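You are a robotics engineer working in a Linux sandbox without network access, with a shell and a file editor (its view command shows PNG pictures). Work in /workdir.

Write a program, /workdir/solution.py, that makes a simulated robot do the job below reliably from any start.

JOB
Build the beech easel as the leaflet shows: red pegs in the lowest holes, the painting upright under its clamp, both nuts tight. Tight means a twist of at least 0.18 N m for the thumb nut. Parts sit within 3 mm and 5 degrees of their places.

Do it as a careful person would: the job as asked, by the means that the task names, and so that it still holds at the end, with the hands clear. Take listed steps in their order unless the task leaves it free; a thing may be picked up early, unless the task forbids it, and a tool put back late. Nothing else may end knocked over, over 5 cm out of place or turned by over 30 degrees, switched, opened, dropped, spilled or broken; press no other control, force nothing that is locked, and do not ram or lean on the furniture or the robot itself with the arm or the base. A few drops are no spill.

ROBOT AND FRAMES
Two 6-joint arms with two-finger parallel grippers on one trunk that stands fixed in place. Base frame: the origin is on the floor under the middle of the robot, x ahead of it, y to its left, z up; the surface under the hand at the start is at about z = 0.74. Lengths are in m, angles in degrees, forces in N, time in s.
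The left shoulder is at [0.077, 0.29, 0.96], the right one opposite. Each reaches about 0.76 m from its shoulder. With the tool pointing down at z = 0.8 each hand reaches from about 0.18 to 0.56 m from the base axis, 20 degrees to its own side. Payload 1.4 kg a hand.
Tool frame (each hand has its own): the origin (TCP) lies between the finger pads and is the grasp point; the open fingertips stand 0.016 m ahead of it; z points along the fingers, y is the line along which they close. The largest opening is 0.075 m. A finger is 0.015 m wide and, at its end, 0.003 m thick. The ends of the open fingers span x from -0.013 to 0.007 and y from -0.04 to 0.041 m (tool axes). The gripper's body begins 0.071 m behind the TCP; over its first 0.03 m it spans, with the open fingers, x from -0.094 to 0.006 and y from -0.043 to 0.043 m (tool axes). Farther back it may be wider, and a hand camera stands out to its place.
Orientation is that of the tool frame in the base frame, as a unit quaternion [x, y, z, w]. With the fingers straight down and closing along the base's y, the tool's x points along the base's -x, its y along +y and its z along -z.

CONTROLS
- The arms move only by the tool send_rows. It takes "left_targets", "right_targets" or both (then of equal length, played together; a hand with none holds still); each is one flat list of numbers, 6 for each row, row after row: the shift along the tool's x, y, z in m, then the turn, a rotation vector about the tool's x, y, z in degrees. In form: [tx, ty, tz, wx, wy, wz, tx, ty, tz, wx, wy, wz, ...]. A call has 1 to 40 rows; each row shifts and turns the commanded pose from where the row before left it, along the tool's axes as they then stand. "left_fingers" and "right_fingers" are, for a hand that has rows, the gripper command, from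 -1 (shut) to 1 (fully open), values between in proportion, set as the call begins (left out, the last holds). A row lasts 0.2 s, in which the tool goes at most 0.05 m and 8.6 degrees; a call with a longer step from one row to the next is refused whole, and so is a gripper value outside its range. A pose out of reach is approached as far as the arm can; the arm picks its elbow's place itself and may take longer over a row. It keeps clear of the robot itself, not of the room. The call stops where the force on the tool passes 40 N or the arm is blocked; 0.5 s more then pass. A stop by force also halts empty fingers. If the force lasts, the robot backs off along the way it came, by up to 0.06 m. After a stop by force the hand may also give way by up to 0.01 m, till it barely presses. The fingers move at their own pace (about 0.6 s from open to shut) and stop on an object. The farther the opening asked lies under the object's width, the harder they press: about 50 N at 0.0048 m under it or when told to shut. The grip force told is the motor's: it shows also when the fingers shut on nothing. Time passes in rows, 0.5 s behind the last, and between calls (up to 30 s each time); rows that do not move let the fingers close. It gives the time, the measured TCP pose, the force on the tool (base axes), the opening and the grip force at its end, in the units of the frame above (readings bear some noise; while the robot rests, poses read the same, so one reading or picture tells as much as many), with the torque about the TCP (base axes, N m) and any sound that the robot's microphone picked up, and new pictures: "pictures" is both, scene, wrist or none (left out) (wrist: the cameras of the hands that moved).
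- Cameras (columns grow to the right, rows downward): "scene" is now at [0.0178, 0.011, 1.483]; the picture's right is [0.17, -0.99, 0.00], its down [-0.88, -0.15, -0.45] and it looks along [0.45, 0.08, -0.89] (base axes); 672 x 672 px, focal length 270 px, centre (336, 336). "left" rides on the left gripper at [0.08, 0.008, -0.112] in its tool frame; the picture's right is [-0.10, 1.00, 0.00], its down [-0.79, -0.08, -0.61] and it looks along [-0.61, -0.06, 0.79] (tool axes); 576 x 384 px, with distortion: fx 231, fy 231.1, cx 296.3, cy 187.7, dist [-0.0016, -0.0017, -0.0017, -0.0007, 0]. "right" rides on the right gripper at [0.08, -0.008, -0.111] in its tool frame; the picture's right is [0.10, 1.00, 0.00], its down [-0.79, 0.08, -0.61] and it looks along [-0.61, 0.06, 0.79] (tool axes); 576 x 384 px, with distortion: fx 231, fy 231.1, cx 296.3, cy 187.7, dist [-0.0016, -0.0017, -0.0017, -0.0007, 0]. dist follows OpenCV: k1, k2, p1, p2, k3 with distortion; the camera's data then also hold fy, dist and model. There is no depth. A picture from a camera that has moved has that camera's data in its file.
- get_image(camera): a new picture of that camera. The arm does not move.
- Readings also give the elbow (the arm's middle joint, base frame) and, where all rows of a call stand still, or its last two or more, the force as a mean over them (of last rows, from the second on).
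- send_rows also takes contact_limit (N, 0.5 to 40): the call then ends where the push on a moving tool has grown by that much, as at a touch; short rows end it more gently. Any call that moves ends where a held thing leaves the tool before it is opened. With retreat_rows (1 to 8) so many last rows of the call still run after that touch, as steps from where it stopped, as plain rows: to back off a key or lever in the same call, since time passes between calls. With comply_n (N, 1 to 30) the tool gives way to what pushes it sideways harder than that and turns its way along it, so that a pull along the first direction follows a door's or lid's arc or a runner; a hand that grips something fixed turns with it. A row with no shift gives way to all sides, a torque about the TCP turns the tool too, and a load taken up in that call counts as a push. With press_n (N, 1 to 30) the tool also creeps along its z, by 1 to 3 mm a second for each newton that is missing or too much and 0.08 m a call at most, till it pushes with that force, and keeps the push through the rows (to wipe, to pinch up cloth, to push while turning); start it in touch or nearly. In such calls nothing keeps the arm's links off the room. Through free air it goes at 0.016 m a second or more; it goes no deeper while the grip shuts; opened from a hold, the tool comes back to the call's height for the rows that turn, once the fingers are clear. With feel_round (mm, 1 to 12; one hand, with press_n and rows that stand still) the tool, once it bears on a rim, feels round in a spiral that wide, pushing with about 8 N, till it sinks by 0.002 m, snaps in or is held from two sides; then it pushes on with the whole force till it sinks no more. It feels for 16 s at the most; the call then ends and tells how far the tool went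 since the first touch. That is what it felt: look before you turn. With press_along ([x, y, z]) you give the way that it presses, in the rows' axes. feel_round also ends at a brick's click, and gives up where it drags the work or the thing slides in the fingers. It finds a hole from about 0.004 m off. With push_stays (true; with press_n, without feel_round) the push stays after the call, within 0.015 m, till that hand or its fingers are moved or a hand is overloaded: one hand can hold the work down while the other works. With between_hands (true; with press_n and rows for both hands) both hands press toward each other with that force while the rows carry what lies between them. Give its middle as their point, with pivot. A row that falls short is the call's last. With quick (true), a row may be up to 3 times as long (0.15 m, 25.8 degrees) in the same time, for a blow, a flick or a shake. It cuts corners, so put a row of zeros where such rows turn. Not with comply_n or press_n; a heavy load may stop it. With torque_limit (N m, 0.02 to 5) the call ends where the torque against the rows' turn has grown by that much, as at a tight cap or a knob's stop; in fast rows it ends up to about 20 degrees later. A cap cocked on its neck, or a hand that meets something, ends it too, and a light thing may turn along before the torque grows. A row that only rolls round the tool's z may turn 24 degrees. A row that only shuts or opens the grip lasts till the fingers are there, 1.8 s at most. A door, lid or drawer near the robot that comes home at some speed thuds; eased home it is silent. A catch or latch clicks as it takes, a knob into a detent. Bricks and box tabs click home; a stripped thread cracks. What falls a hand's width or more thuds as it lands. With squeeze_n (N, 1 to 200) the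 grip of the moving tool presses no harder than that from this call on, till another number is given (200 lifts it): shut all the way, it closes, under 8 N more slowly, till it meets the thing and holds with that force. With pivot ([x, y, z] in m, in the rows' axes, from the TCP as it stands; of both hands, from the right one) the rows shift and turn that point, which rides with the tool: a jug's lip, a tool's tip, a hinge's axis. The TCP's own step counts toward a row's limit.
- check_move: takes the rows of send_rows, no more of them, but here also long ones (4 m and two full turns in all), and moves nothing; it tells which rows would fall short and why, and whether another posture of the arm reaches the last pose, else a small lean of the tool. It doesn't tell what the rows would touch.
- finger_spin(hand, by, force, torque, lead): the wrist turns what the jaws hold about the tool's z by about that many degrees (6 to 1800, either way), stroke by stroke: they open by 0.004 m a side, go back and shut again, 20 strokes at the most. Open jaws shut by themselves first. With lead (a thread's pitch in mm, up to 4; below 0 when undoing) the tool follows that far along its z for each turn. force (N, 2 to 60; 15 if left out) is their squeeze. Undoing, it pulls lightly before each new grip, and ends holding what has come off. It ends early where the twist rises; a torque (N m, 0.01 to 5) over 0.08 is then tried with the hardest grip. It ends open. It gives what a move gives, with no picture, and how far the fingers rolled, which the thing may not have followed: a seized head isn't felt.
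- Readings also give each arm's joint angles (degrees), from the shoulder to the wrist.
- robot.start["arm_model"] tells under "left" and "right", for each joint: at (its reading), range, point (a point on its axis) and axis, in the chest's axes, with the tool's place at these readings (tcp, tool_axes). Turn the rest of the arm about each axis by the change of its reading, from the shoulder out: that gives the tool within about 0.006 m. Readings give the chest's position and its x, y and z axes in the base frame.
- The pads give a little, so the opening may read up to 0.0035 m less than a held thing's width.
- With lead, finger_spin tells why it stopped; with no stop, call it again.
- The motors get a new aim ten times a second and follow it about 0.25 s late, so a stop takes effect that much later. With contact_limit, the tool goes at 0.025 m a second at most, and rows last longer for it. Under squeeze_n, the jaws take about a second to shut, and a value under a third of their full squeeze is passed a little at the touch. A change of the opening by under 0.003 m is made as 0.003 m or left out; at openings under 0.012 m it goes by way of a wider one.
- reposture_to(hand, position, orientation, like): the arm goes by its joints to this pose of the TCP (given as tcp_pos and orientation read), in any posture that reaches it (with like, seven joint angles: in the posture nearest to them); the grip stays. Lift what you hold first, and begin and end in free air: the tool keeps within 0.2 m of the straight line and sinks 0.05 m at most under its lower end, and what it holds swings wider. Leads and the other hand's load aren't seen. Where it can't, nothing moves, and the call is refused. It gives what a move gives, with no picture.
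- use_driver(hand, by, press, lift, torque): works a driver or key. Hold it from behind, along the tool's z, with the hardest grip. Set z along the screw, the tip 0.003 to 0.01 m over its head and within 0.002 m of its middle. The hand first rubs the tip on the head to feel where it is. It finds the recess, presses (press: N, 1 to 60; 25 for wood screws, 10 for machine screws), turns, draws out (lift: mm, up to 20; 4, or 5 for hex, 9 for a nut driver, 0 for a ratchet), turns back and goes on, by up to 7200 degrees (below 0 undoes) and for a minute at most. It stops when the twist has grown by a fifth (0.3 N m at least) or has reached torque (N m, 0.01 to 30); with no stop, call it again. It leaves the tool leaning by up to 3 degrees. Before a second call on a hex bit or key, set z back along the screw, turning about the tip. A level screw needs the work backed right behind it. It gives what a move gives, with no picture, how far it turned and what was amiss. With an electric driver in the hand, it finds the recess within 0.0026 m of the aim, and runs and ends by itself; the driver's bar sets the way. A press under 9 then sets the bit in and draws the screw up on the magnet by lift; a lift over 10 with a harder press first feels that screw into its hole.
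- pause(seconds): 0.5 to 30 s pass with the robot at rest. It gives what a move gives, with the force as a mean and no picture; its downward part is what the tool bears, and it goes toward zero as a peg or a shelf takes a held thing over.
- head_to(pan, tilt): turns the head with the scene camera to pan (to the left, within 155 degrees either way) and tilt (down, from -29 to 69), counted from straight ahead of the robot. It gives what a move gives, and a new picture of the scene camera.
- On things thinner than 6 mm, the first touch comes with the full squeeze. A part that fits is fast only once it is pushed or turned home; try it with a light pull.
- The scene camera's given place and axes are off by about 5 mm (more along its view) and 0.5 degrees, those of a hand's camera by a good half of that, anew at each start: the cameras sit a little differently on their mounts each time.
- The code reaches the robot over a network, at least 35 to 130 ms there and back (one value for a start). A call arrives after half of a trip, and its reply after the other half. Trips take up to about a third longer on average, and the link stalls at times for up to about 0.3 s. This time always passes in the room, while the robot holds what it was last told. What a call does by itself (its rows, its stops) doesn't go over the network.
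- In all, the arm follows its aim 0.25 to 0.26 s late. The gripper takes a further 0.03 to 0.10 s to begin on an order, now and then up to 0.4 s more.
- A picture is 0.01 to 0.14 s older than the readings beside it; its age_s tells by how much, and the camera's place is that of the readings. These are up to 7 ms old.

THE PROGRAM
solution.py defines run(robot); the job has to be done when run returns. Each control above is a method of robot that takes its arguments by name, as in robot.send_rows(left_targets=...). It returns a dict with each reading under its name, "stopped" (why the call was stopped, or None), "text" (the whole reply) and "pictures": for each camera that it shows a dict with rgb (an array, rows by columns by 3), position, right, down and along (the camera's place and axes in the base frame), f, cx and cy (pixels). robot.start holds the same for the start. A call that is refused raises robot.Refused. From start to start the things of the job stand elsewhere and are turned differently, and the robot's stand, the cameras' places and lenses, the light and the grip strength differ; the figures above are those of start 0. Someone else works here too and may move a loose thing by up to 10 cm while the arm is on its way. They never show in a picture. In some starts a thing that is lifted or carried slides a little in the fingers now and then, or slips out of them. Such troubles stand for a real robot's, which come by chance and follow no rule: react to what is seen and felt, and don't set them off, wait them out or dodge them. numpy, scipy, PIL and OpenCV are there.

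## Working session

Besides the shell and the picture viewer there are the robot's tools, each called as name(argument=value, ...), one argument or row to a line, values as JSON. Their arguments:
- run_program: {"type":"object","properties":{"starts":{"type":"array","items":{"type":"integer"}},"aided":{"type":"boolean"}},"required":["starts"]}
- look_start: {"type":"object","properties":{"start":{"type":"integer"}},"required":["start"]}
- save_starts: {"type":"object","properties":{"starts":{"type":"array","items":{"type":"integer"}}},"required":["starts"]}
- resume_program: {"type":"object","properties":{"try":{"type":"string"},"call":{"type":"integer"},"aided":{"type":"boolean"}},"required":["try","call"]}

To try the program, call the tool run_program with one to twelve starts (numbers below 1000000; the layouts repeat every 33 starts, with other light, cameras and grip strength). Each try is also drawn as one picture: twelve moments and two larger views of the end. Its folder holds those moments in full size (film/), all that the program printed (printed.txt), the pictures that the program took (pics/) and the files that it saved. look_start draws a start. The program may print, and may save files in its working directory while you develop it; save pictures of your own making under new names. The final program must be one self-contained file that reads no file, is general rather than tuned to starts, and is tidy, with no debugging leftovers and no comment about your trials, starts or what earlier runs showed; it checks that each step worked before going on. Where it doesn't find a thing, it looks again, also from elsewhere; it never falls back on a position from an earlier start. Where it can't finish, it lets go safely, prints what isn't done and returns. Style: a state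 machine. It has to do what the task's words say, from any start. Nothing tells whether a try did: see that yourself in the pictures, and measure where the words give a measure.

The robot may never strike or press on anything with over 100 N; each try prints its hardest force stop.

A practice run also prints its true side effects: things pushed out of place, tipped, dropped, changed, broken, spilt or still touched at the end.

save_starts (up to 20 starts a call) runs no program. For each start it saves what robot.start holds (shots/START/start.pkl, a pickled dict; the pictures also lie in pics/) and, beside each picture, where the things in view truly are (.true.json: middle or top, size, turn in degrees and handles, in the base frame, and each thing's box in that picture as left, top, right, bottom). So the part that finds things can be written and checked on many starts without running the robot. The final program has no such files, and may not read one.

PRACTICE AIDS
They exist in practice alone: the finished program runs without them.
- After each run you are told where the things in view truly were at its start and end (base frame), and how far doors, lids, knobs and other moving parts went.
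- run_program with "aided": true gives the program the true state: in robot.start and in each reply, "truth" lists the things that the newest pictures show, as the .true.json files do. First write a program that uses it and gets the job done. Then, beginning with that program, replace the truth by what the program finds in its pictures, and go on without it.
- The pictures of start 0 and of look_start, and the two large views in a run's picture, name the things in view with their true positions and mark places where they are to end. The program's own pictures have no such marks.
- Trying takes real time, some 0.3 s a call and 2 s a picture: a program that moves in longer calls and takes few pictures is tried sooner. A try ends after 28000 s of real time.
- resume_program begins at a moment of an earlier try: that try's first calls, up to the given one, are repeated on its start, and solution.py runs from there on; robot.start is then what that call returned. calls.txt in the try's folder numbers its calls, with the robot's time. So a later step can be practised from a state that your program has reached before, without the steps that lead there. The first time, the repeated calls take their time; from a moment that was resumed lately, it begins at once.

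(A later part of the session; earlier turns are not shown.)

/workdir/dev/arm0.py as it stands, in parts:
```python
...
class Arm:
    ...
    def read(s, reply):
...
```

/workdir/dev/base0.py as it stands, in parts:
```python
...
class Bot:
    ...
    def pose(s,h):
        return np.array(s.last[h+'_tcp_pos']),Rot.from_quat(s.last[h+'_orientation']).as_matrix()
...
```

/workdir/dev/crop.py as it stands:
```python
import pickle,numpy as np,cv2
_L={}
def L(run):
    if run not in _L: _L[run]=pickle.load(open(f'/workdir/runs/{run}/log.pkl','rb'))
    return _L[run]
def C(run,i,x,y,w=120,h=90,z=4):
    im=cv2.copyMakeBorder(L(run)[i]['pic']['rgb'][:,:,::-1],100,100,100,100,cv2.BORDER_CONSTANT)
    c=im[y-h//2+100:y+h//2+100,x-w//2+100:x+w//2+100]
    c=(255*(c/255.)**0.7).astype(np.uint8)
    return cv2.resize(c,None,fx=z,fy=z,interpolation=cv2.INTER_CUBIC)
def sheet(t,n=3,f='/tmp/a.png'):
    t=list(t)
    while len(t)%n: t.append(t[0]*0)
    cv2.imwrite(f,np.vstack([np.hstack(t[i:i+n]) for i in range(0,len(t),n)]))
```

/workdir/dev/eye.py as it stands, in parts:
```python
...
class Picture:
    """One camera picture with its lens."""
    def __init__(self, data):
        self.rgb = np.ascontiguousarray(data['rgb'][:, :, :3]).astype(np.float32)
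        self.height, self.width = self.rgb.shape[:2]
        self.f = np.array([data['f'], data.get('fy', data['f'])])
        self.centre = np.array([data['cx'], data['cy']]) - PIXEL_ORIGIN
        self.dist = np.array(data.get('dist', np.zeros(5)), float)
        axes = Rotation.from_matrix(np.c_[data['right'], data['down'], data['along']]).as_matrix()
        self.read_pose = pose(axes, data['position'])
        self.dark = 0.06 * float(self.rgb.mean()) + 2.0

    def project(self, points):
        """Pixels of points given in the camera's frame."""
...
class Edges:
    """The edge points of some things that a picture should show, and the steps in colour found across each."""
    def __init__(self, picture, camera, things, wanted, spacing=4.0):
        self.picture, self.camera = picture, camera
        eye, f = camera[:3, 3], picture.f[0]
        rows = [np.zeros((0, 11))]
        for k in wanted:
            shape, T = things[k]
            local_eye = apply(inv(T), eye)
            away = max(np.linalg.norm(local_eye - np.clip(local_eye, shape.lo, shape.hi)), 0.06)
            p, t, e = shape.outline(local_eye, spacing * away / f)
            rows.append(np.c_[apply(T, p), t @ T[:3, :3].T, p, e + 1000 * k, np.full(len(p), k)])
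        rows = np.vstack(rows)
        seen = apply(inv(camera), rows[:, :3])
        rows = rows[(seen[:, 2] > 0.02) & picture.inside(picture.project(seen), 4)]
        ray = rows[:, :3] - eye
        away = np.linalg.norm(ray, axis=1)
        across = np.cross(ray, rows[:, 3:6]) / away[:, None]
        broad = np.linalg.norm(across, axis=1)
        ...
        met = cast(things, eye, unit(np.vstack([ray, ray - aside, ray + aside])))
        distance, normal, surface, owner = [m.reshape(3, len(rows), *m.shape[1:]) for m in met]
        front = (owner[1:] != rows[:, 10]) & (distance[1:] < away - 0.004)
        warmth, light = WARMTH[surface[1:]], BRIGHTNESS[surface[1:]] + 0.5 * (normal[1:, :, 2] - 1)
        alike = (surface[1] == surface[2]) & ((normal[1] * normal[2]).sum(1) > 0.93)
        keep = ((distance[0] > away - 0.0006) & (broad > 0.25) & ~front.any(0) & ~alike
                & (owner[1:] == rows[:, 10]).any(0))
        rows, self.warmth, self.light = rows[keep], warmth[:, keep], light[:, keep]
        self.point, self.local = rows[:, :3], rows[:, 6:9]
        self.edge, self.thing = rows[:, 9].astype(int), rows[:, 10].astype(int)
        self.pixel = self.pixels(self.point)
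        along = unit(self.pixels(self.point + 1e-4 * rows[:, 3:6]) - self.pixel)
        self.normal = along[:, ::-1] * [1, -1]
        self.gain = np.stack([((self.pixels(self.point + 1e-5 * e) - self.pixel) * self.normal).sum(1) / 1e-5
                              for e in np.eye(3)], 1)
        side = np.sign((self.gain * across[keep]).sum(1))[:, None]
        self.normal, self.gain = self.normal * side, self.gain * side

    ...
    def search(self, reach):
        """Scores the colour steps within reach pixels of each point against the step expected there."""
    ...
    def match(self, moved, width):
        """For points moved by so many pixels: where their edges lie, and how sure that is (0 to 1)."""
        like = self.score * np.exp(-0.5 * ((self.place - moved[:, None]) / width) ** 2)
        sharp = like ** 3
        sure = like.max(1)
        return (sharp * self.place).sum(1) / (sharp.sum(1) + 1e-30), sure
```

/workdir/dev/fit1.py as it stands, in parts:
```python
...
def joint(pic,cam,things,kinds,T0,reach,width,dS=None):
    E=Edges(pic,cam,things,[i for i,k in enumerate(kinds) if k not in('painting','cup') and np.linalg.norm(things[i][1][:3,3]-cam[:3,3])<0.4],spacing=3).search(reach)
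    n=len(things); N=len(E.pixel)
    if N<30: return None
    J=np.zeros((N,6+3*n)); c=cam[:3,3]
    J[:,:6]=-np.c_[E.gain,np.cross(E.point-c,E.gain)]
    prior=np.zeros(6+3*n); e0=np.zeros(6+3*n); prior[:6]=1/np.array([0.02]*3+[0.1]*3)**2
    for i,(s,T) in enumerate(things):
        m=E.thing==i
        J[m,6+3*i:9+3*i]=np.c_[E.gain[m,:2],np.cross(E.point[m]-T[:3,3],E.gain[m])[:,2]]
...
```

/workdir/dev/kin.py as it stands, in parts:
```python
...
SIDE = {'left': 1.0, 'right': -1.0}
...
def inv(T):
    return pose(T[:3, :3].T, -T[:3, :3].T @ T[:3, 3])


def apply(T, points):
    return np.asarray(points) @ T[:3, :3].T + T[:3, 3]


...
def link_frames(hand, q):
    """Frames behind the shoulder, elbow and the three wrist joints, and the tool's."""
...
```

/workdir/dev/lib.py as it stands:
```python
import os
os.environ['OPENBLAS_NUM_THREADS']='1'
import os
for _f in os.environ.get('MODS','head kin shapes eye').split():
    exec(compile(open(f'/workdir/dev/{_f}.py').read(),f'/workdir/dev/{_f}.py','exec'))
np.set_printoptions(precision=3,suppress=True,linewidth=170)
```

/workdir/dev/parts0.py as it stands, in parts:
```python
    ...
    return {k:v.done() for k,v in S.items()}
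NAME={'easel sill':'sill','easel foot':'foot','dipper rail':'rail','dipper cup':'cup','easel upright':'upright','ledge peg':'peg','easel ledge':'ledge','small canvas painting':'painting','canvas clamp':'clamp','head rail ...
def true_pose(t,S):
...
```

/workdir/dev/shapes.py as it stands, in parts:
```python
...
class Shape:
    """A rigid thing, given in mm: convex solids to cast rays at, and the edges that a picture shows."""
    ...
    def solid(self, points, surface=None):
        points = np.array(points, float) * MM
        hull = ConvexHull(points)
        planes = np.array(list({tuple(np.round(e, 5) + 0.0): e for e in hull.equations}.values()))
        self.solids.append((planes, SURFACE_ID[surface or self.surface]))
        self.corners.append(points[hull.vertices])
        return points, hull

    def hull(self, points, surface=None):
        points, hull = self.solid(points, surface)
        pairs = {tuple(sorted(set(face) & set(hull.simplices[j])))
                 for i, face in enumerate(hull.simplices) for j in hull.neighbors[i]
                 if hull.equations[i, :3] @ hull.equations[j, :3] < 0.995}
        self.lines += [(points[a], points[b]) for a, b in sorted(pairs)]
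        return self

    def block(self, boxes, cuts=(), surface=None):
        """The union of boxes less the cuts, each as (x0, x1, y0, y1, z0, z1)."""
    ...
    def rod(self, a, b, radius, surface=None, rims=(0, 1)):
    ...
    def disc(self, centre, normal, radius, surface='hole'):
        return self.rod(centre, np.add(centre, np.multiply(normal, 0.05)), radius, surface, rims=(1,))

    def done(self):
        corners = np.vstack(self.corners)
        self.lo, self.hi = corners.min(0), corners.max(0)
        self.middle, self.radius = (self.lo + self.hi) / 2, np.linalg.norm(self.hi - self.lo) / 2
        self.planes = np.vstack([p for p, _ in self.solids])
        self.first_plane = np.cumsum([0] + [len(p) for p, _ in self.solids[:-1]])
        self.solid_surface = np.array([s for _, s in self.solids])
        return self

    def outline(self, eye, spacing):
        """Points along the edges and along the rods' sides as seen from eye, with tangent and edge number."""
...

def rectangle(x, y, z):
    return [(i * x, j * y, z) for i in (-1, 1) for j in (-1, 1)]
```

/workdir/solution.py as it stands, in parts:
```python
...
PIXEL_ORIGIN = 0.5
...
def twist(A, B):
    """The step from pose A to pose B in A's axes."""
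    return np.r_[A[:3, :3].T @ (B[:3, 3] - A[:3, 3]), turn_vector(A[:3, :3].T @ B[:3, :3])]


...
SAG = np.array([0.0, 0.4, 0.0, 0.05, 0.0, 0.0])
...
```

```bash
cd /workdir/dev; python3 -c "
import pickle,numpy as np
np.set_printoptions(precision=2,suppress=True,linewidth=170)
l=pickle.load(open('../runs/011_start0/log.pkl','rb'))
p=None
for tag,aim,q,g,t in l[:30]:
    print(tag,'%.1f'%t,aim-q,q-p if p is not None else '');p=q
"
```

```text
c0 5.3 [0.3  0.74 0.74 1.11 1.09 0.61] 
creep1 6.3 [0.37 0.85 0.75 1.21 1.18 0.57] [ 0.01 -0.03  0.07 -0.02 -0.01  0.11]
creep1 7.3 [0.41 0.9  0.69 1.16 0.9  0.62] [0.04 0.02 0.13 0.13 0.36 0.03]
creep1 8.3 [0.47 1.   0.81 0.89 0.96 0.58] [ 0.02 -0.02 -0.04  0.35  0.02  0.12]
creep1 9.3 [0.51 1.06 0.59 0.97 1.05 0.65] [ 0.04  0.02  0.3  -0.   -0.01  0.01]
creep1 10.2 [0.56 1.09 0.62 0.67 1.07 0.71] [0.03 0.05 0.05 0.38 0.06 0.02]
creep1 11.2 [0.64 1.17 0.68 0.75 1.15 0.79] [ 0.    0.    0.01  0.   -0.    0.  ]
creep1 12.2 [0.6  1.13 0.73 0.65 0.9  0.58] [0.12 0.11 0.03 0.18 0.33 0.29]
creep1 13.2 [0.6  1.21 0.77 0.73 0.98 0.57] [0.08 0.01 0.03 0.   0.   0.09]
creep1 14.1 [0.57 1.29 0.57 0.83 1.04 0.55] [ 0.11 -0.    0.28 -0.02  0.02  0.11]
creep1 15.1 [0.66 1.25 0.65 0.75 1.13 0.63] [-0.01  0.12 -0.    0.16 -0.01 -0.  ]
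creep1 16.1 [0.68 1.32 0.72 0.8  1.22 0.58] [ 0.06  0.02  0.01  0.03 -0.01  0.13]
creep1 17.1 [0.51 1.35 0.75 0.9  0.94 0.69] [ 0.25  0.05  0.06 -0.02  0.36 -0.03]
creep1 18.1 [0.58 1.42 0.81 0.98 1.03 0.76] [ 0.01  0.    0.01 -0.   -0.    0.01]
creep1 19.1 [0.62 1.1  0.8  0.75 1.06 0.81] [0.05 0.4  0.1  0.31 0.04 0.03]
c0 20.6 [-0.38 -1.92 -0.81 -1.2  -1.03 -0.45] [-1.17 -0.28 -1.29 -0.9  -1.12 -1.45]
creep-1 21.7 [-0.44 -1.99 -0.7  -1.28 -1.11 -0.57] [-0.02 -0.02 -0.2   0.01  0.01  0.04]
creep-1 22.7 [-0.51 -2.   -0.76 -1.15 -1.16 -0.65] [-0.01 -0.06 -0.01 -0.21 -0.03 -0.01]
creep-1 23.7 [-0.57 -2.06 -0.54 -1.24 -1.19 -0.72] [-0.02 -0.03 -0.3   0.   -0.05 -0.01]
creep-1 24.6 [-0.61 -2.12 -0.61 -1.22 -1.23 -0.72] [-0.04 -0.02 -0.01 -0.1  -0.04 -0.08]
creep-1 25.6 [-0.6  -2.19 -0.2  -1.28 -1.26 -0.76] [-0.09 -0.01 -0.49 -0.02 -0.06 -0.04]
creep-1 26.6 [-0.64 -1.99 -0.27 -1.14 -1.32 -0.76] [-0.04 -0.27 -0.01 -0.21 -0.02 -0.07]
creep-1 27.6 [-0.67 -2.07 -0.34 -1.22 -1.35 -0.82] [-0.06 -0.01 -0.01 -0.   -0.05 -0.03]
creep-1 28.6 [-0.31 -2.05 -0.44 -1.04 -0.92 -0.53] [-0.43 -0.1   0.01 -0.26 -0.51 -0.37]
creep-1 29.5 [-0.34 -2.15 -0.43 -1.21 -0.95 -0.48] [-0.05  0.02 -0.08  0.09 -0.05 -0.13]
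creep-1 30.5 [-0.41 -2.22 -0.5  -1.12 -0.99 -0.55] [-0.01 -0.01 -0.01 -0.17 -0.04 -0.01]
creep-1 31.5 [-0.47 -2.29 -0.49 -1.2  -1.02 -0.67] [-0.03 -0.01 -0.09  0.   -0.05  0.04]
creep-1 32.5 [-0.53 -2.29 -0.46 -1.25 -1.07 -0.74] [-0.01 -0.08 -0.12 -0.03 -0.03 -0.01]
creep-1 33.5 [-0.41 -1.75 -0.46 -0.92 -1.01 -0.72] [-0.21 -0.61 -0.08 -0.41 -0.14 -0.1 ]
creep-1 34.4 [-0.48 -1.82 -0.53 -1.01 -1.09 -0.8 ] [-0.01 -0.01 -0.01  0.01  0.   -0.  ]
```

```bash
cd /workdir/dev; cat > g2.py <<'EOF'
from g1 import *
e=l[0]; cam,T=cams[0]; pic=Picture(e['pic']); sc=Picture(e['scene'])
def ray(pic,cam,u,v): return cam[:3,:3]@np.r_[(np.array([u,v])-pic.centre)/pic.f,1]
for z in (0.88,0.89,0.9):
  for uv in ((124,484),(566,575)):
    r=ray(sc,sc.read_pose,*uv); print(z,uv,sc.read_pose[:3,3]+r*(z-sc.read_pose[2,3])/r[2])
def spheres(hand,q):
    F=link_frames(hand,q); s=SIDE[hand]; out=[]
    out+=[(np.array([0.06,0.3*s,z]),0.04) for z in(0.92,0.96)]
    out+=[(apply(F[0],[0,0,z]),0.036) for z in np.linspace(0,0.264,6)]
    out+=[(apply(F[1],[-0.06,0,z]),0.033) for z in np.linspace(0.03,0.245,6)]
    out+=[(apply(F[2],[-0.058,0,0.074]),0.036),(apply(F[2],[-0.05,0,0.03]),0.03)]
    out+=[(apply(F[5],[-0.044,0,z]),0.03) for z in(-0.1,-0.135,-0.166)]
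    return out
ims=[]
for pic,cam,z,(x0,y0,w,h) in ((sc,sc.read_pose,2,(60,170,560,420)),(pic,cam,2,(200,60,376,324))):
    im=(255*(pic.rgb[y0:y0+h,x0:x0+w,::-1]/255)**0.6).astype(np.uint8)
    im=cv2.resize(im,None,fx=z,fy=z,interpolation=cv2.INTER_CUBIC)
    def P(p): return tuple(((pic.project(apply(inv(cam),np.array(p)))-[x0,y0]+0.5)*z).astype(int))
    for hand,q in (('left',e['ql']),('right',e['qr'])):
        for c,r in spheres(hand,q):
            d=apply(inv(cam),c)[2]
            if d>0.12: cv2.circle(im,P(c),int(r/d*pic.f[0]*z),(0,255,255),1)
    b=Shape('black').block([(-130,130,-420,420,853,893)]).done()
    for p in b.outline(cam[:3,3],0.005)[0]:
        if apply(inv(cam),p)[2]>0.1: cv2.circle(im,P(p),1,(0,255,0),-1)
    ims.append(cv2.copyMakeBorder(im,0,840-im.shape[0],0,0,cv2.BORDER_CONSTANT))
sheet(ims,2)
EOF
python3 g2.py
```

```text
0.88 (124, 484) [-0.071  0.416  0.88 ]
0.88 (566, 575) [-0.069 -0.408  0.88 ]
0.89 (124, 484) [-0.07   0.409  0.89 ]
0.89 (566, 575) [-0.068 -0.401  0.89 ]
0.9 (124, 484) [-0.068  0.402  0.9  ]
0.9 (566, 575) [-0.066 -0.394  0.9  ]
```

View /tmp/a.png

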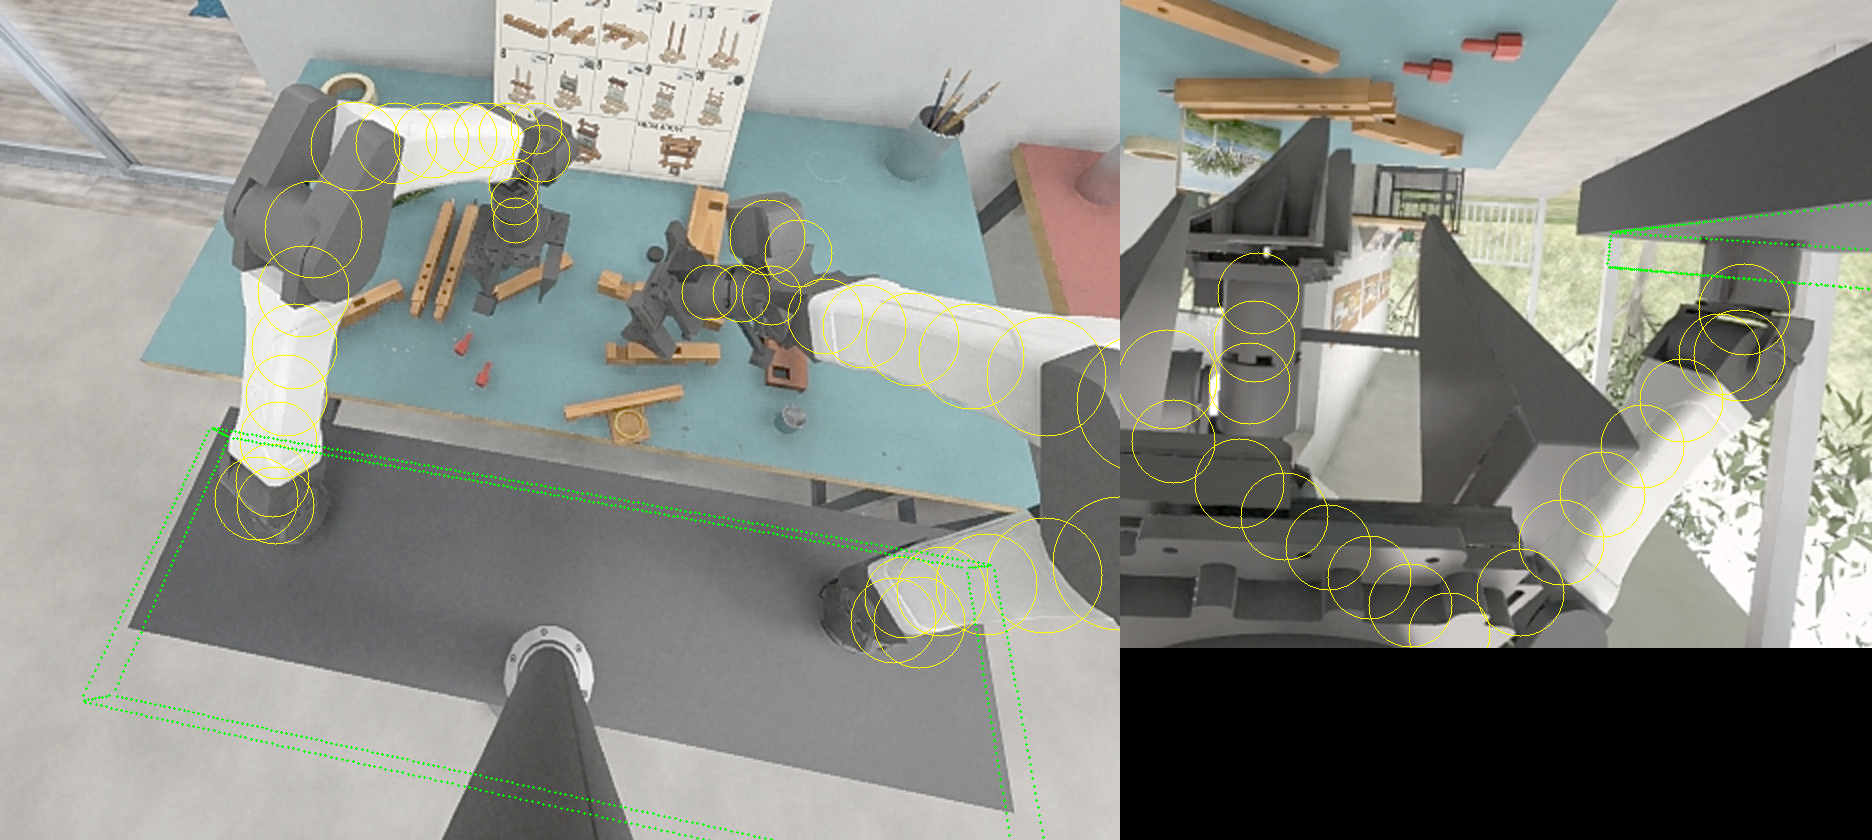

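```bash
cd /workdir/dev; mkdir -p old; cp *.py old/; rm -f arm0.py armfit.py base0.py base1.py fit0.py fit1.py kin0.py rect.py g0.py g1.py g2.py parts0.py
cat > head.py <<'EOF'
"""Builds the beech easel from the loose parts on the table."""
import itertools
import math
from dataclasses import dataclass

import cv2
import numpy as np
from scipy.ndimage import maximum_filter1d
from scipy.spatial import ConvexHull
from scipy.spatial.transform import Rotation

EOF
cat > kin.py <<'EOF'

# ---------------------------------------------------------------- poses and kinematics
# Lengths are in metres and angles in degrees. A pose is a 4x4 matrix, or a stack of them.
# A twist is a shift (m) and a turn (rad).

HANDS = ('left', 'right')
SIDE = {'left': 1.0, 'right': -1.0}
OTHER = {'left': 'right', 'right': 'left'}
SHOULDER = {hand: np.array([0.06, 0.3 * side, 0.96]) for hand, side in SIDE.items()}
LIMITS = np.array([[-148, 173], [-88, 118], [24, 175], [-88, 88], [2, 178], [-118, 118]], float)
UPPER_ARM, FOREARM, FOREARM_BEND = 0.264, math.hypot(0.06, 0.245), math.atan2(0.06, 0.245)
TABLE_Z = 0.74
MM = 0.001
UP = np.array([0.0, 0.0, 1.0])
SAME = np.eye(4)
DOWN = np.diag([-1.0, 1.0, -1.0, 1.0])


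def rotation(axis, angle):
    angle = np.radians(angle)
    T = np.zeros(np.shape(angle) + (4, 4))
    i, j = (axis + 1) % 3, (axis + 2) % 3
    T[..., axis, axis] = T[..., 3, 3] = 1
    T[..., i, i] = T[..., j, j] = np.cos(angle)
    T[..., j, i] = np.sin(angle)
    T[..., i, j] = -T[..., j, i]
    return T


def rx(angle):
    return rotation(0, angle)


def ry(angle):
    return rotation(1, angle)


def rz(angle):
    return rotation(2, angle)


def at(point, R=None):
    """The pose at a point, with the axes R if given."""
    T = np.zeros(np.shape(point)[:-1] + (4, 4)) + SAME
    T[..., :3, 3] = point
    if R is not None:
        T[..., :3, :3] = R
    return T


def shift(x=0.0, y=0.0, z=0.0):
    return at(np.stack(np.broadcast_arrays(x, y, z), -1))


def inv(T):
    R = np.swapaxes(T[..., :3, :3], -1, -2)
    return at(-(R @ T[..., :3, 3:])[..., 0], R)


def apply(T, points):
    """Points (or one point) carried by a pose; a stack of poses gives a stack of results."""
    points = np.asarray(points, float)
    origin = T[..., :3, 3] if points.ndim == 1 else T[..., None, :3, 3]
    return points @ np.swapaxes(T[..., :3, :3], -1, -2) + origin


def twisted(step):
    return at(step[:3], cv2.Rodrigues(np.array(step[3:], float))[0])


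def twist(A, B):
    """The step from pose A to pose B in A's axes."""
    D = inv(A) @ B
    return np.concatenate([D[..., :3, 3], Rotation.from_matrix(D[..., :3, :3]).as_rotvec()], -1)


def gap(A, B):
    """Distance and angle between two poses."""
    cos = ((A[..., :3, :3] * B[..., :3, :3]).sum((-1, -2)) - 1) / 2
    return norm(A[..., :3, 3] - B[..., :3, 3]), np.degrees(np.arccos(np.clip(cos, -1, 1)))


def line(A, B, stride, swing=6.0):
    """Evenly spaced poses on the straight way from A to B, without A."""
    n = max(1, math.ceil(max(np.divide(gap(A, B), [stride, swing]))))
    step = twist(A, B)
    return np.array([A @ twisted(step * i / n) for i in range(1, n + 1)])


def about(point, T):
    """The motion T done about a point rather than about the origin."""
    return at(point) @ T @ at(np.negative(point))


def norm(v):
    return np.sqrt((v * v).sum(-1))


def unit(v):
    return v / (norm(v)[..., None] + 1e-12)


def heading(v):
    return np.degrees(np.arctan2(v[..., 1], v[..., 0]))


def link_frames(hand, q):
    """Frames behind the shoulder, the elbow and the three wrist joints, and the tool's."""
    s = SIDE[hand]
    T = at(SHOULDER[hand]) @ rz(-s * q[..., 0])
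    frames = []
    for offset, joint in (((0.02, 0, 0), ry(q[..., 1])), ((0, 0, 0.264), ry(q[..., 2])),
                          ((-0.06, 0, 0.245), ry(q[..., 3])), ((0, 0, 0.074), rx(-s * q[..., 4])),
                          ((0, 0, 0), ry(q[..., 5])), ((0.044, -0.1663 * s, 0), rx(90 * s))):
        joint[..., :3, 3] = offset
        T = T @ joint
        frames.append(T)
    return frames


def fk(hand, q):
    return link_frames(hand, q)[-1]


def ik(hand, T):
    """Joint angles for a tool pose; not a number where it is too far away."""
    s = SIDE[hand]
    wrist = T[..., :3, 3] - 0.044 * T[..., :3, 0] - 0.1663 * T[..., :3, 2] - SHOULDER[hand]
    azimuth = heading(wrist)
    M = rz(-azimuth) @ T @ rx(-90 * s)
    pitch = np.arctan2(-s * M[..., 0, 1], -s * M[..., 2, 1]) % (2 * math.pi)
    r, z = norm(wrist[..., :2]) - 0.02 - 0.074 * np.sin(pitch), wrist[..., 2] - 0.074 * np.cos(pitch)
    cos = (r * r + z * z - UPPER_ARM ** 2 - FOREARM ** 2) / (2 * UPPER_ARM * FOREARM)
    bend = np.arccos(np.where(np.abs(cos) <= 1, cos, np.nan))
    shoulder = np.arctan2(r, z) - np.arctan2(FOREARM * np.sin(bend), UPPER_ARM + FOREARM * np.cos(bend))
    elbow = bend + FOREARM_BEND
    return np.degrees(np.stack([-s * np.radians(azimuth), shoulder, elbow, pitch - shoulder - elbow,
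                                np.arccos(np.clip(M[..., 1, 1], -1, 1)),
                                np.arctan2(-s * M[..., 1, 0], s * M[..., 1, 2])], -1))


def joint_twists(hand, q):
    """What one radian of each joint does to the tool, as twists about the base's origin (6x6)."""
    s = SIDE[hand]
    F = link_frames(hand, q)
    axes = np.array([-s * UP, F[0][:3, 1], F[0][:3, 1], F[0][:3, 1], -s * F[2][:3, 0], F[4][:3, 1]])
    points = np.array([SHOULDER[hand]] + [F[i][:3, 3] for i in (0, 1, 2, 3, 3)])
    return np.vstack([np.cross(points, axes).T, axes.T])


def joint_margin(q):
    """How far the joints are from their stops, from a stretched elbow and from a folded wrist."""
    low, high = LIMITS[:, 0] + [60, 0, 6, 0, 12, 0], LIMITS[:, 1] - [60, 0, 0, 0, 12, 0]
    return np.nan_to_num(np.minimum(q - low, high - q).min(-1), nan=-99.0)

EOF
python3 - <<'EOF'
s=open('eye.py').read()
s=s.replace("np.array([data['cx'], data['cy']]) - PIXEL_ORIGIN","np.array([data['cx'], data['cy']]) - 0.5")
s=s.replace("pose(axes, data['position'])","at(data['position'], axes)")
open('eye.py','w').write(s)
EOF
cat > /tmp/t.py <<'EOF'
import sys; sys.path.insert(0,'/workdir/dev')
import os; os.environ['MODS']='head kin'
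from lib import *
import time
O={}; exec(open('old/head.py').read()+open('old/kin.py').read(),O)
rng=np.random.default_rng(0); q=rng.uniform([-60,-20,40,-60,20,-100],[60,60,120,60,160,100],(5000,6))
for h in HANDS:
    t=time.time(); T=fk(h,q); t1=time.time(); p=ik(h,T); print(t1-t,time.time()-t1,np.nanpercentile(abs(p-q).max(1),[50,90]),abs(O['fk'](h,q[0])-T[0]).max(),abs(fk(h,q[1])-T[1]).max(),ik(h,T[1])-q[1])
t=time.time()
for i in range(1000): fk('left',q[0])
print(time.time()-t)
EOF
python3 /tmp/t.py
```

```text
0.0044400691986083984 0.0014357566833496094 [0. 0.] 0.0 0.0 [-0. -0.  0. -0.  0. -0.]
0.0030705928802490234 0.0011584758758544922 [0. 0.] 0.0 0.0 [-0. -0.  0. -0.  0. -0.]
0.04177284240722656
```

```bash
cd /workdir/dev
python3 - <<'EOF'
s=open('shapes.py').read()
s=s.replace("""    def done(self):""","""    def edge(self, points):
        self.lines += list(zip(np.array(points[:-1]) * MM, np.array(points[1:]) * MM))
        return self

    def done(self):""")
s=s.replace("""def rectangle(x, y, z):
    return [(i * x, j * y, z) for i in (-1, 1) for j in (-1, 1)]
""","""def rectangle(x, y, z):
    return [(i * x, j * y, z) for i in (-1, 1) for j in (-1, 1)]


def corners(box):
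    return list(itertools.product(box[0:2], box[2:4], box[4:6]))
""")
open('shapes.py','w').write(s)
EOF
cat > parts.py <<'EOF'

# ---------------------------------------------------------------- the easel's parts (mm)
# The easel's frame is its sill's: x to the right, y to the back, z up from the table.

SPAN = 56.0
POSTS_Y = -36.3


def pair(half_x, *rest):
    """A box at each of the easel's two sides."""
    return [(x - half_x, x + half_x, *rest) for x in (-SPAN, SPAN)]


def place(x, y, z):
    return shift(x * MM, y * MM, z * MM)


@dataclass
class Kind:
    """A kind of part: its looks, its bulk, where it may be gripped, and where it belongs."""
    name: str
    shape: Shape
    bulk: list
    grips: list
    seats: list
    entry: float
    spins: np.ndarray = None
    rest: np.ndarray = None
    way_in: tuple = (0, 0, -1)
    squeeze: float = 40.0
    round: bool = False

    def __post_init__(self):
        self.shape.done()
        self.bulk = np.array(self.bulk, float).reshape(-1, 3, 2) * MM
        self.spins = SAME[None] if self.spins is None else self.spins
        self.rest = SAME if self.rest is None else self.rest
        self.entry *= MM
        self.way_in = np.array(self.way_in, float)


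def make_kinds():
    half_turn, any_turn = rz(np.array([0, 180])), rz(np.arange(0, 360, 15))
    sill = Shape('beech').block([(-100, 100, -14, 14, 0, 28)], pair(12.6, -14, 14, 13.9, 28))
    foot = Shape('beech').block([(-12, 12, -83, 83, 0, 28)], [
        (-12, 12, -69.85, -52.65, 15.8, 28), (-12, 12, 38.7, 67.9, 0, 14.3), (-6.3, 6.3, 7.55, 26.45, 5, 28)])
    rail = Shape('beech').block([(-85, 85, -8, 8, 0, 28), (-26, 26, -54, -8, 0, 11.8)], pair(12.6, -8, 8, 0, 12.3))
    rail.rod((0, -31, 11.8), (0, -31, 20), 20, 'brass').disc((0, -31, 20), UP, 17.7, 'unknown')
    upright = Shape('beech').block([(-6, 6, -9, 9, -21, 0)])
    upright.hull(rectangle(9, 12, 0) + rectangle(9, 12, 196.2) + rectangle(5, 7.7, 200.3))
    upright.rod((0, 0, 200), (0, 0, 222), 2, 'steel', rims=(1,))
    for z, s in itertools.product((22, 44, 66), (-1, 1)):
        upright.disc((0, 12 * s, z), (0, s, 0), 4.1)
    peg = Shape('red').hull([(8.66 * math.cos(t), y, 8.66 * math.sin(t))
                             for t in (np.arange(8) + 0.5) * math.pi / 4 for y in (-16, 0)])
    peg.rod((0, 0, 0), (0, 22, 0), 3.7, rims=(1,))
    ledge_bulk = [(-90, 90, -38, 18, 0, 16), (-90, 90, -38, -32.3, 16, 23)]
    ledge = Shape('beech').block(ledge_bulk, pair(9.8, -12.6, 12.6, 0, 16))
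    painting = Shape('canvas').block([(-70, 70, -8, 8, 0, 100)])
    painting.solid(corners((-69.8, 69.8, -8.05, -7.9, 0.2, 99.8)), 'picture')
    painting.solid(corners((-69.8, 69.8, 7.9, 8.05, 0.2, 99.8)), 'unknown')
    clamp = Shape('walnut').block([(-74, 74, -38, 18, 6.3, 22), (-74, 74, -38, -32.5, 0, 6.3),
                                   (-30, 30, 0, 18, 0, 6.3)], pair(9.8, -12.6, 12.6, 6.3, 22))
    head = Shape('beech').block([(-80, 80, -12, 12, 0, 12)])
    for x in (-SPAN, SPAN):
        head.disc((x, 0, 12), UP, 3.55).disc((x, 0, 0), -UP, 3.55)
    nut = Shape('black').rod((0, 0, 6.4), (0, 0, 19), 13.7).rod((0, 0, 0), (0, 0, 6.4), 7.1, rims=(0,))
    cup = Shape('unknown').rod((0, 0, 0), (0, 0, 34), 16)

    def both(y, z):
        return [place(x, y, z) for x in (-SPAN, SPAN)]

    return [
        Kind('sill', sill, [(-100, 100, -14, 14, 0, 28)],
             [(-43, 43, -14, 14, 0, 28), (69, 100, -14, 14, 0, 28), (-100, -69, -14, 14, 0, 28)], [SAME], 0, half_turn),
        Kind('foot', foot, [(-12, 12, -83, 83, 0, 28)],
             [(-12, 12, -83, 38, 0, 28), (-12, 12, 68, 83, 0, 28)], both(-53.3, 0), 28),
        Kind('dipper rail', rail, [(-85, 85, -8, 8, 0, 28), (-26, 26, -54, -8, 0, 12), (-18, 18, -51, -11, 12, 20)],
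             [(-43, 43, -8, 8, 0, 28), (-43, 43, -8, 8, 12, 28), (69, 85, -8, 8, 0, 28), (-85, -69, -8, 8, 0, 28),
              (-26, 26, -54, -14, 0, 12)], [place(0, -114.55, 3.5)], 24.5),
        Kind('upright', upright, [(-6, 6, -9, 9, -21, 0), (-9, 9, -12, 12, 0, 200), (-3, 3, -3, 3, 200, 222)],
             [(-9, 9, -12, 12, 4, 196)], both(POSTS_Y, 28), 21, half_turn, rx(-90)),
        Kind('peg', peg, [(-8, 8, -16, 0, -8, 8), (-4, 4, 0, 22, -4, 4)], [(-8, 8, -16, 0, -8, 8)],
             both(POSTS_Y - 12, 50), 22, ry(np.arange(0, 360, 45)), way_in=(0, 1, 0)),
        Kind('ledge', ledge, ledge_bulk, [(-90, 90, -38, 18, 0, 16)], [place(0, POSTS_Y, 57.8)], 192.2),
        Kind('painting', painting, [(-70, 70, -8, 8, 0, 100)], [(-70, 70, -8, 8, 0, 100)],
             [place(0, POSTS_Y - 21.8, 73.8)], 7, squeeze=20),
        Kind('clamp', clamp, [(-74, 74, -38, 18, 0, 22)], [(-74, 74, -38, 18, 4, 22)],
             [place(0, POSTS_Y, 167.5)], 76.2),
        Kind('head rail', head, [(-80, 80, -12, 12, 0, 12)], [(-80, 80, -12, 12, 0, 12)],
             [place(0, POSTS_Y, 228.2)], 21.8, half_turn),
        Kind('nut', nut, [(-14, 14, -14, 14, 0, 19)], [(-14, 14, -7, 7, 3, 19)], both(POSTS_Y, 240.2), 9.8, any_turn,
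             round=True),
        Kind('cup', cup, [(-16, 16, -16, 16, 0, 34)], [(-16, 16, -7, 7, 12, 34)], [place(0, -145.55, 15.3)], 8.2,
             any_turn, squeeze=12, round=True)]


KINDS = {kind.name: kind for kind in make_kinds()}


# ---------------------------------------------------------------- the gripper (mm, in the tool's frame)

FINGER_Z = np.array([16, 8, 0, -10, -20, -38, -52, -66.0])
FINGER_BACK = np.array([-5, -11, -18, -28, -38, -60, -90, -92.0])
FINGER_OUTSIDE = np.array([2.2, 3.2, 4.5, 7.0, 10.2, 17.2, 21.5, 25.0])
FINGER_FRONT = 7.0
FULL_OPENING = 0.075


def finger_shape():
    """The finger on the side of +y, from its pad."""
    shape = Shape('black')
    rings = [[(x, y, z) for x in (FINGER_FRONT, back) for y in (0, outside)]
             for z, back, outside in zip(FINGER_Z, FINGER_BACK, FINGER_OUTSIDE)]
    for a, b in zip(rings, rings[1:]):
        shape.solid(a + b)
    return shape.edge([ring[1] for ring in rings[-2::-1]] + [ring[0] for ring in rings[:3]]).done()


def palm_shape():
    shape = Shape('black')
    shape.solid(corners((-94, 7, -45, 45, -84, -61)))
    shape.solid(corners((-73, -15, -29, 29, -190, -84)))
    return shape.done()


FINGER, PALM = finger_shape(), palm_shape()
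MIRROR = np.diag([1.0, -1.0, 1.0, 1.0])
TABLE = Shape('table').block([(100, 1100, -700, 700, -30, -0.1)]).done()

EOF
cat > belief.py <<'EOF'

# ---------------------------------------------------------------- what is known, and how well
# One Kalman filter holds the errors of the joint readings, the cameras' mounts and the parts' poses.

def spread(shift_mm, turn_degrees):
    return np.r_[np.ones(3) * shift_mm * MM, np.radians(np.ones(3) * turn_degrees)]


def on_table(shift_mm, turn_degrees):
    return spread((shift_mm, shift_mm, 0.05), (0.05, 0.05, turn_degrees))


class Belief:
    def __init__(self):
        self.mean, self.covariance = np.zeros(0), np.zeros((0, 0))

    def grow(self, n):
        self.mean, self.covariance = np.pad(self.mean, (0, n)), np.pad(self.covariance, (0, n))
        return np.arange(len(self.mean) - n, len(self.mean))

    def fade(self, slots, keep, noise):
        """Keeps a share of what is known of some numbers and adds noise to them."""
        scale = np.ones(len(self.mean))
        scale[slots] = keep
        self.mean = self.mean * scale
        self.covariance = self.covariance * np.outer(scale, scale)
        self.covariance[slots, slots] += np.square(noise)

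    def root(self):
        values, vectors = np.linalg.eigh(self.covariance)
        return vectors * np.sqrt(np.maximum(values, 0))


class Frame:
    """A pose within a parent frame (or in the base frame), uncertain by a twist about a pivot."""

    def __init__(self, belief):
        self.belief, self.slots = belief, belief.grow(6)
        self.parent, self.nominal, self.pivot, self.spread = None, SAME, np.zeros(3), np.zeros(6)

    def fix(self, parent, nominal, doubt, pivot=None):
        self.parent, self.nominal, self.spread = parent, nominal, doubt
        self.pivot = nominal[:3, 3] if pivot is None else pivot
        self.belief.fade(self.slots, 0, doubt)
        return self

    def stir(self, doubt):
        self.belief.fade(self.slots, 1, doubt)

    def local(self):
        return about(self.pivot, twisted(self.belief.mean[self.slots])) @ self.nominal

    def pose(self):
        return self.parent.pose() @ self.local() if self.parent else self.local()

    def jacobian(self):
        """How each number of the state moves this frame, as twists about the base's origin."""
        J = self.parent.jacobian() if self.parent else np.zeros((6, len(self.belief.mean)))
        T = self.parent.pose() if self.parent else SAME
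        axes, pivot = T[:3, :3], apply(T, self.pivot + self.belief.mean[self.slots[:3]])
        J[:, self.slots] = np.block([[axes, np.cross(pivot, axes.T).T], [np.zeros((3, 3)), axes]])
        return J


class Tool:
    """A hand's true frame: its joint readings are off by a steady part and by one that changes as it moves."""
    STEADY = np.radians([1.7, 1.8, 1.8, 1.8, 1.8, 1.8])
    CHANGING = np.radians([0.25, 0.25, 0.3, 0.35, 0.35, 0.4])

    def __init__(self, belief, hand, readings):
        self.belief, self.hand, self.readings = belief, hand, readings
        self.steady, self.changing = belief.grow(6), belief.grow(6)
        belief.fade(self.steady, 0, self.STEADY)
        belief.fade(self.changing, 0, self.CHANGING)

    def moved(self, readings):
        keep = math.exp(-max(norm(readings - self.readings) - 0.1, 0) / 25)
        self.belief.fade(self.changing, keep, self.CHANGING * math.sqrt(1 - keep * keep))
        self.readings = readings

    def offset(self):
        return np.degrees(self.belief.mean[self.steady] + self.belief.mean[self.changing])

    def angles(self):
        return self.readings + self.offset()

    def pose(self):
        return fk(self.hand, self.angles())

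    def jacobian(self):
        J = np.zeros((6, len(self.belief.mean)))
        J[:, self.steady] = J[:, self.changing] = joint_twists(self.hand, self.angles())
        return J


class Fit:
    """Moves the state so that the edges of some things fall on the edges in a picture.

    The scenery is a function that gives all things as (shape, pose, frame); the chosen frames are fitted.
    """

    def __init__(self, picture, camera, scenery, chosen):
        self.picture, self.camera, self.scenery, self.chosen = picture, camera, scenery, chosen
        self.belief = belief = camera.belief
        prior, root = belief.mean, belief.root()
        self.step, self.information, doubt = np.zeros(len(prior)), np.eye(len(prior)), None
        for _ in range(6):
            edges, rows = self.edges(7.0 if doubt is None or doubt > 3 else 4.0)
            if len(rows) < 5:
                break
            rows = rows @ root
            now = float(np.percentile(norm(rows), 85))
            doubt = now if doubt is None else min(now, doubt)
            moved = self.improve(edges, rows, doubt, doubt / now)
            belief.mean = prior + root @ self.step
            if doubt < 1.0 and moved < 0.6:
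                break
            doubt = max(doubt / 3, min(moved / 4, doubt * 0.9))
        self.mean, self.covariance = belief.mean, root @ np.linalg.solve(self.information, root.T)
        self.seen, self.support = self.judge()
        belief.mean = prior

    def edges(self, spacing):
        things = self.scenery()
        wanted = [k for k, thing in enumerate(things) if thing[2] in self.chosen]
        edges = Edges(self.picture, self.camera.pose(), [thing[:2] for thing in things], wanted, spacing)
        self.owners = [thing[2] for thing in things]
        rows, own = np.zeros((len(edges.point), len(self.belief.mean))), self.camera.jacobian()
        for k in np.unique(edges.thing):
            its = edges.thing == k
            gain = edges.gain[its]
            rows[its] = np.c_[gain, np.cross(edges.point[its], gain)] @ (things[k][2].jacobian() - own)
        return edges, rows

    def improve(self, edges, rows, doubt, share):
        """One round: a sampled search where the doubt (pixels) is large, then weighted least squares."""
        reach, width = int(np.clip(3 * doubt + 3, 4, 48)), float(np.clip(doubt / 3, 0.9, 5.0))
        edges.search(reach)
        change = self.sample(edges, rows, reach, width, share) if doubt > 1.5 else np.zeros(len(self.step))
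        _, edge, count = np.unique(edges.edge, return_inverse=True, return_counts=True)
        bias = 0.15 ** 2 + (0.12 * MM * norm(edges.gain)) ** 2
        for width in (width * 1.3, width, width, width):
            found, sure = edges.match(rows @ change, width)
            weight = sure / ((0.45 * width) ** 2 + count[edge] * (bias + (0.25 * (width - 0.9)) ** 2))
            self.information = np.eye(len(change)) + (rows.T * weight) @ rows
            change = np.linalg.solve(self.information, (rows.T * weight) @ found - self.step)
        self.step = self.step + change
        return float(np.percentile(np.abs(rows @ change), 90))

    def sample(self, edges, rows, reach, width, share):
        values, vectors = np.linalg.eigh(rows.T @ rows / len(rows))
        modes = vectors[:, -int(np.clip((np.sqrt(np.abs(values)) * share > 0.25 * width).sum(), 1, 6)):]
        moves = (rows @ modes)[::len(rows) // 500 + 1].astype(np.float32)
        grid = np.arange(-2 * reach, 2 * reach + 1) / 2
        like = (edges.score[..., None] * np.exp(-0.5 * ((edges.place[..., None] - grid) / width) ** 2)).max(1)
        like = like[::len(rows) // 500 + 1]
        random = np.random.default_rng(0)
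        mean, covariance = np.zeros(modes.shape[1]), np.eye(modes.shape[1]) * share ** 2 * 1.3
        for _ in range(4):
            tried = np.vstack([mean, random.multivariate_normal(mean, covariance, 700)]).astype(np.float32)
            index = np.clip(np.rint(2 * tried @ moves.T).astype(int) + 2 * reach, 0, 4 * reach)
            score = like[np.arange(len(like)), index].mean(1) - 0.004 * ((tried + self.step @ modes) ** 2).sum(1)
            best = tried[np.argsort(-score)[:20]]
            mean, covariance = best[0], np.atleast_2d(np.cov(best.T)) * 1.2 + 1e-9 * np.eye(len(mean))
        return modes @ mean

    def judge(self):
        """For each chosen frame: how many edge points should show, and what share of them does."""
        edges, _ = self.edges(4.0)
        sure = edges.search(3).match(np.zeros(len(edges.point)), 1.0)[1]
        seen, support = {}, {}
        for frame in self.chosen:
            its = np.isin(edges.thing, [k for k, owner in enumerate(self.owners) if owner is frame])
            seen[frame] = float(edges.plain[its].sum())
            support[frame] = float(sure[its] @ edges.plain[its] / (seen[frame] + 1e-9))
        self.final = edges
        return seen, support

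    def accept(self):
        self.belief.mean, self.belief.covariance = self.mean, self.covariance

EOF
python3 - <<'EOF'
s=open('eye.py').read()
s=s.replace("""        self.point, self.local = rows[:, :3], rows[:, 6:9]
""","""        self.point, self.local = rows[:, :3], rows[:, 6:9]
        with np.errstate(invalid='ignore'):
            bold = (np.abs(np.diff(self.warmth, axis=0)) > 0.7) | (np.abs(np.diff(self.light, axis=0)) > 0.7)
        self.plain = np.where(bold[0], 1.0, 0.35)
""")
s=s.replace("""            shape, T = things[k]
            local_eye""","""            shape, T = things[k]
            if not shape.lines and not shape.circles:
                continue
            local_eye""")
open('eye.py','w').write(s)
EOF
cat > /tmp/x.py <<'EOF'
import pickle
FRICTION = np.array([0.45, 1.5, 0.7, 0.9, 0.95, 0.6]); SAG = np.array([0.0, 0.4, 0.0, 0.05, 0.0, 0.0])
def run(robot):
    Q=lambda r,h: np.array(r[h+'_joint angles'])[[0,1,3,4,5,6]]
    aim={h:Q(robot.start,h) for h in HANDS}; log=[]
    def go(goal,pictures):
        rows={}
        n=int(max(max(abs(goal[h]-aim[h]).max()/3.5,np.abs(goal[h]-aim[h])[1:4].sum()/7) for h in HANDS))+2
        for h in HANDS:
            P=fk(h,aim[h]+np.linspace(0,1,n+1)[:,None]*(goal[h]-aim[h])); t=twist(P[:-1],P[1:]); t[:,3:]=np.degrees(t[:,3:])
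            rows[h+'_targets']=[float(v) for v in t.ravel()]+[0.0]*18; aim[h]=goal[h]
        r=robot.send_rows(**rows,pictures=pictures)
        if r['stopped'] or 'short' in r['text'] or 'reach' in r['text']: print(r['text'])
        log.append({k:v for k,v in r.items()})
    log.append({k:v for k,v in robot.start.items()})
    def P(h,az,r,z,tilt,roll=0): 
        q=ik(h,at(SHOULDER[h]*[1,1,0])@rz(az*SIDE[h])@shift(r,0,z)@ry(-tilt)@rz(roll*SIDE[h])@DOWN); assert joint_margin(q)>0,q; return q
    go({h:P(h,70,0.24,1.0,0) for h in HANDS},'none')
    log.append(robot.head_to(pan=0,tilt=58))
    go({h:P(h,0,0.26,0.99,0) for h in HANDS},'wrist')
    go({h:P(h,-30,0.30,0.96,0) for h in HANDS},'wrist')
    go({h:P(h,-12,0.42,0.98,12,-25) for h in HANDS},'wrist')
    pickle.dump(log,open('log.pkl','wb'))
EOF
cat head.py kin.py /tmp/x.py > ../solution.py
```

```text
(no output)
```

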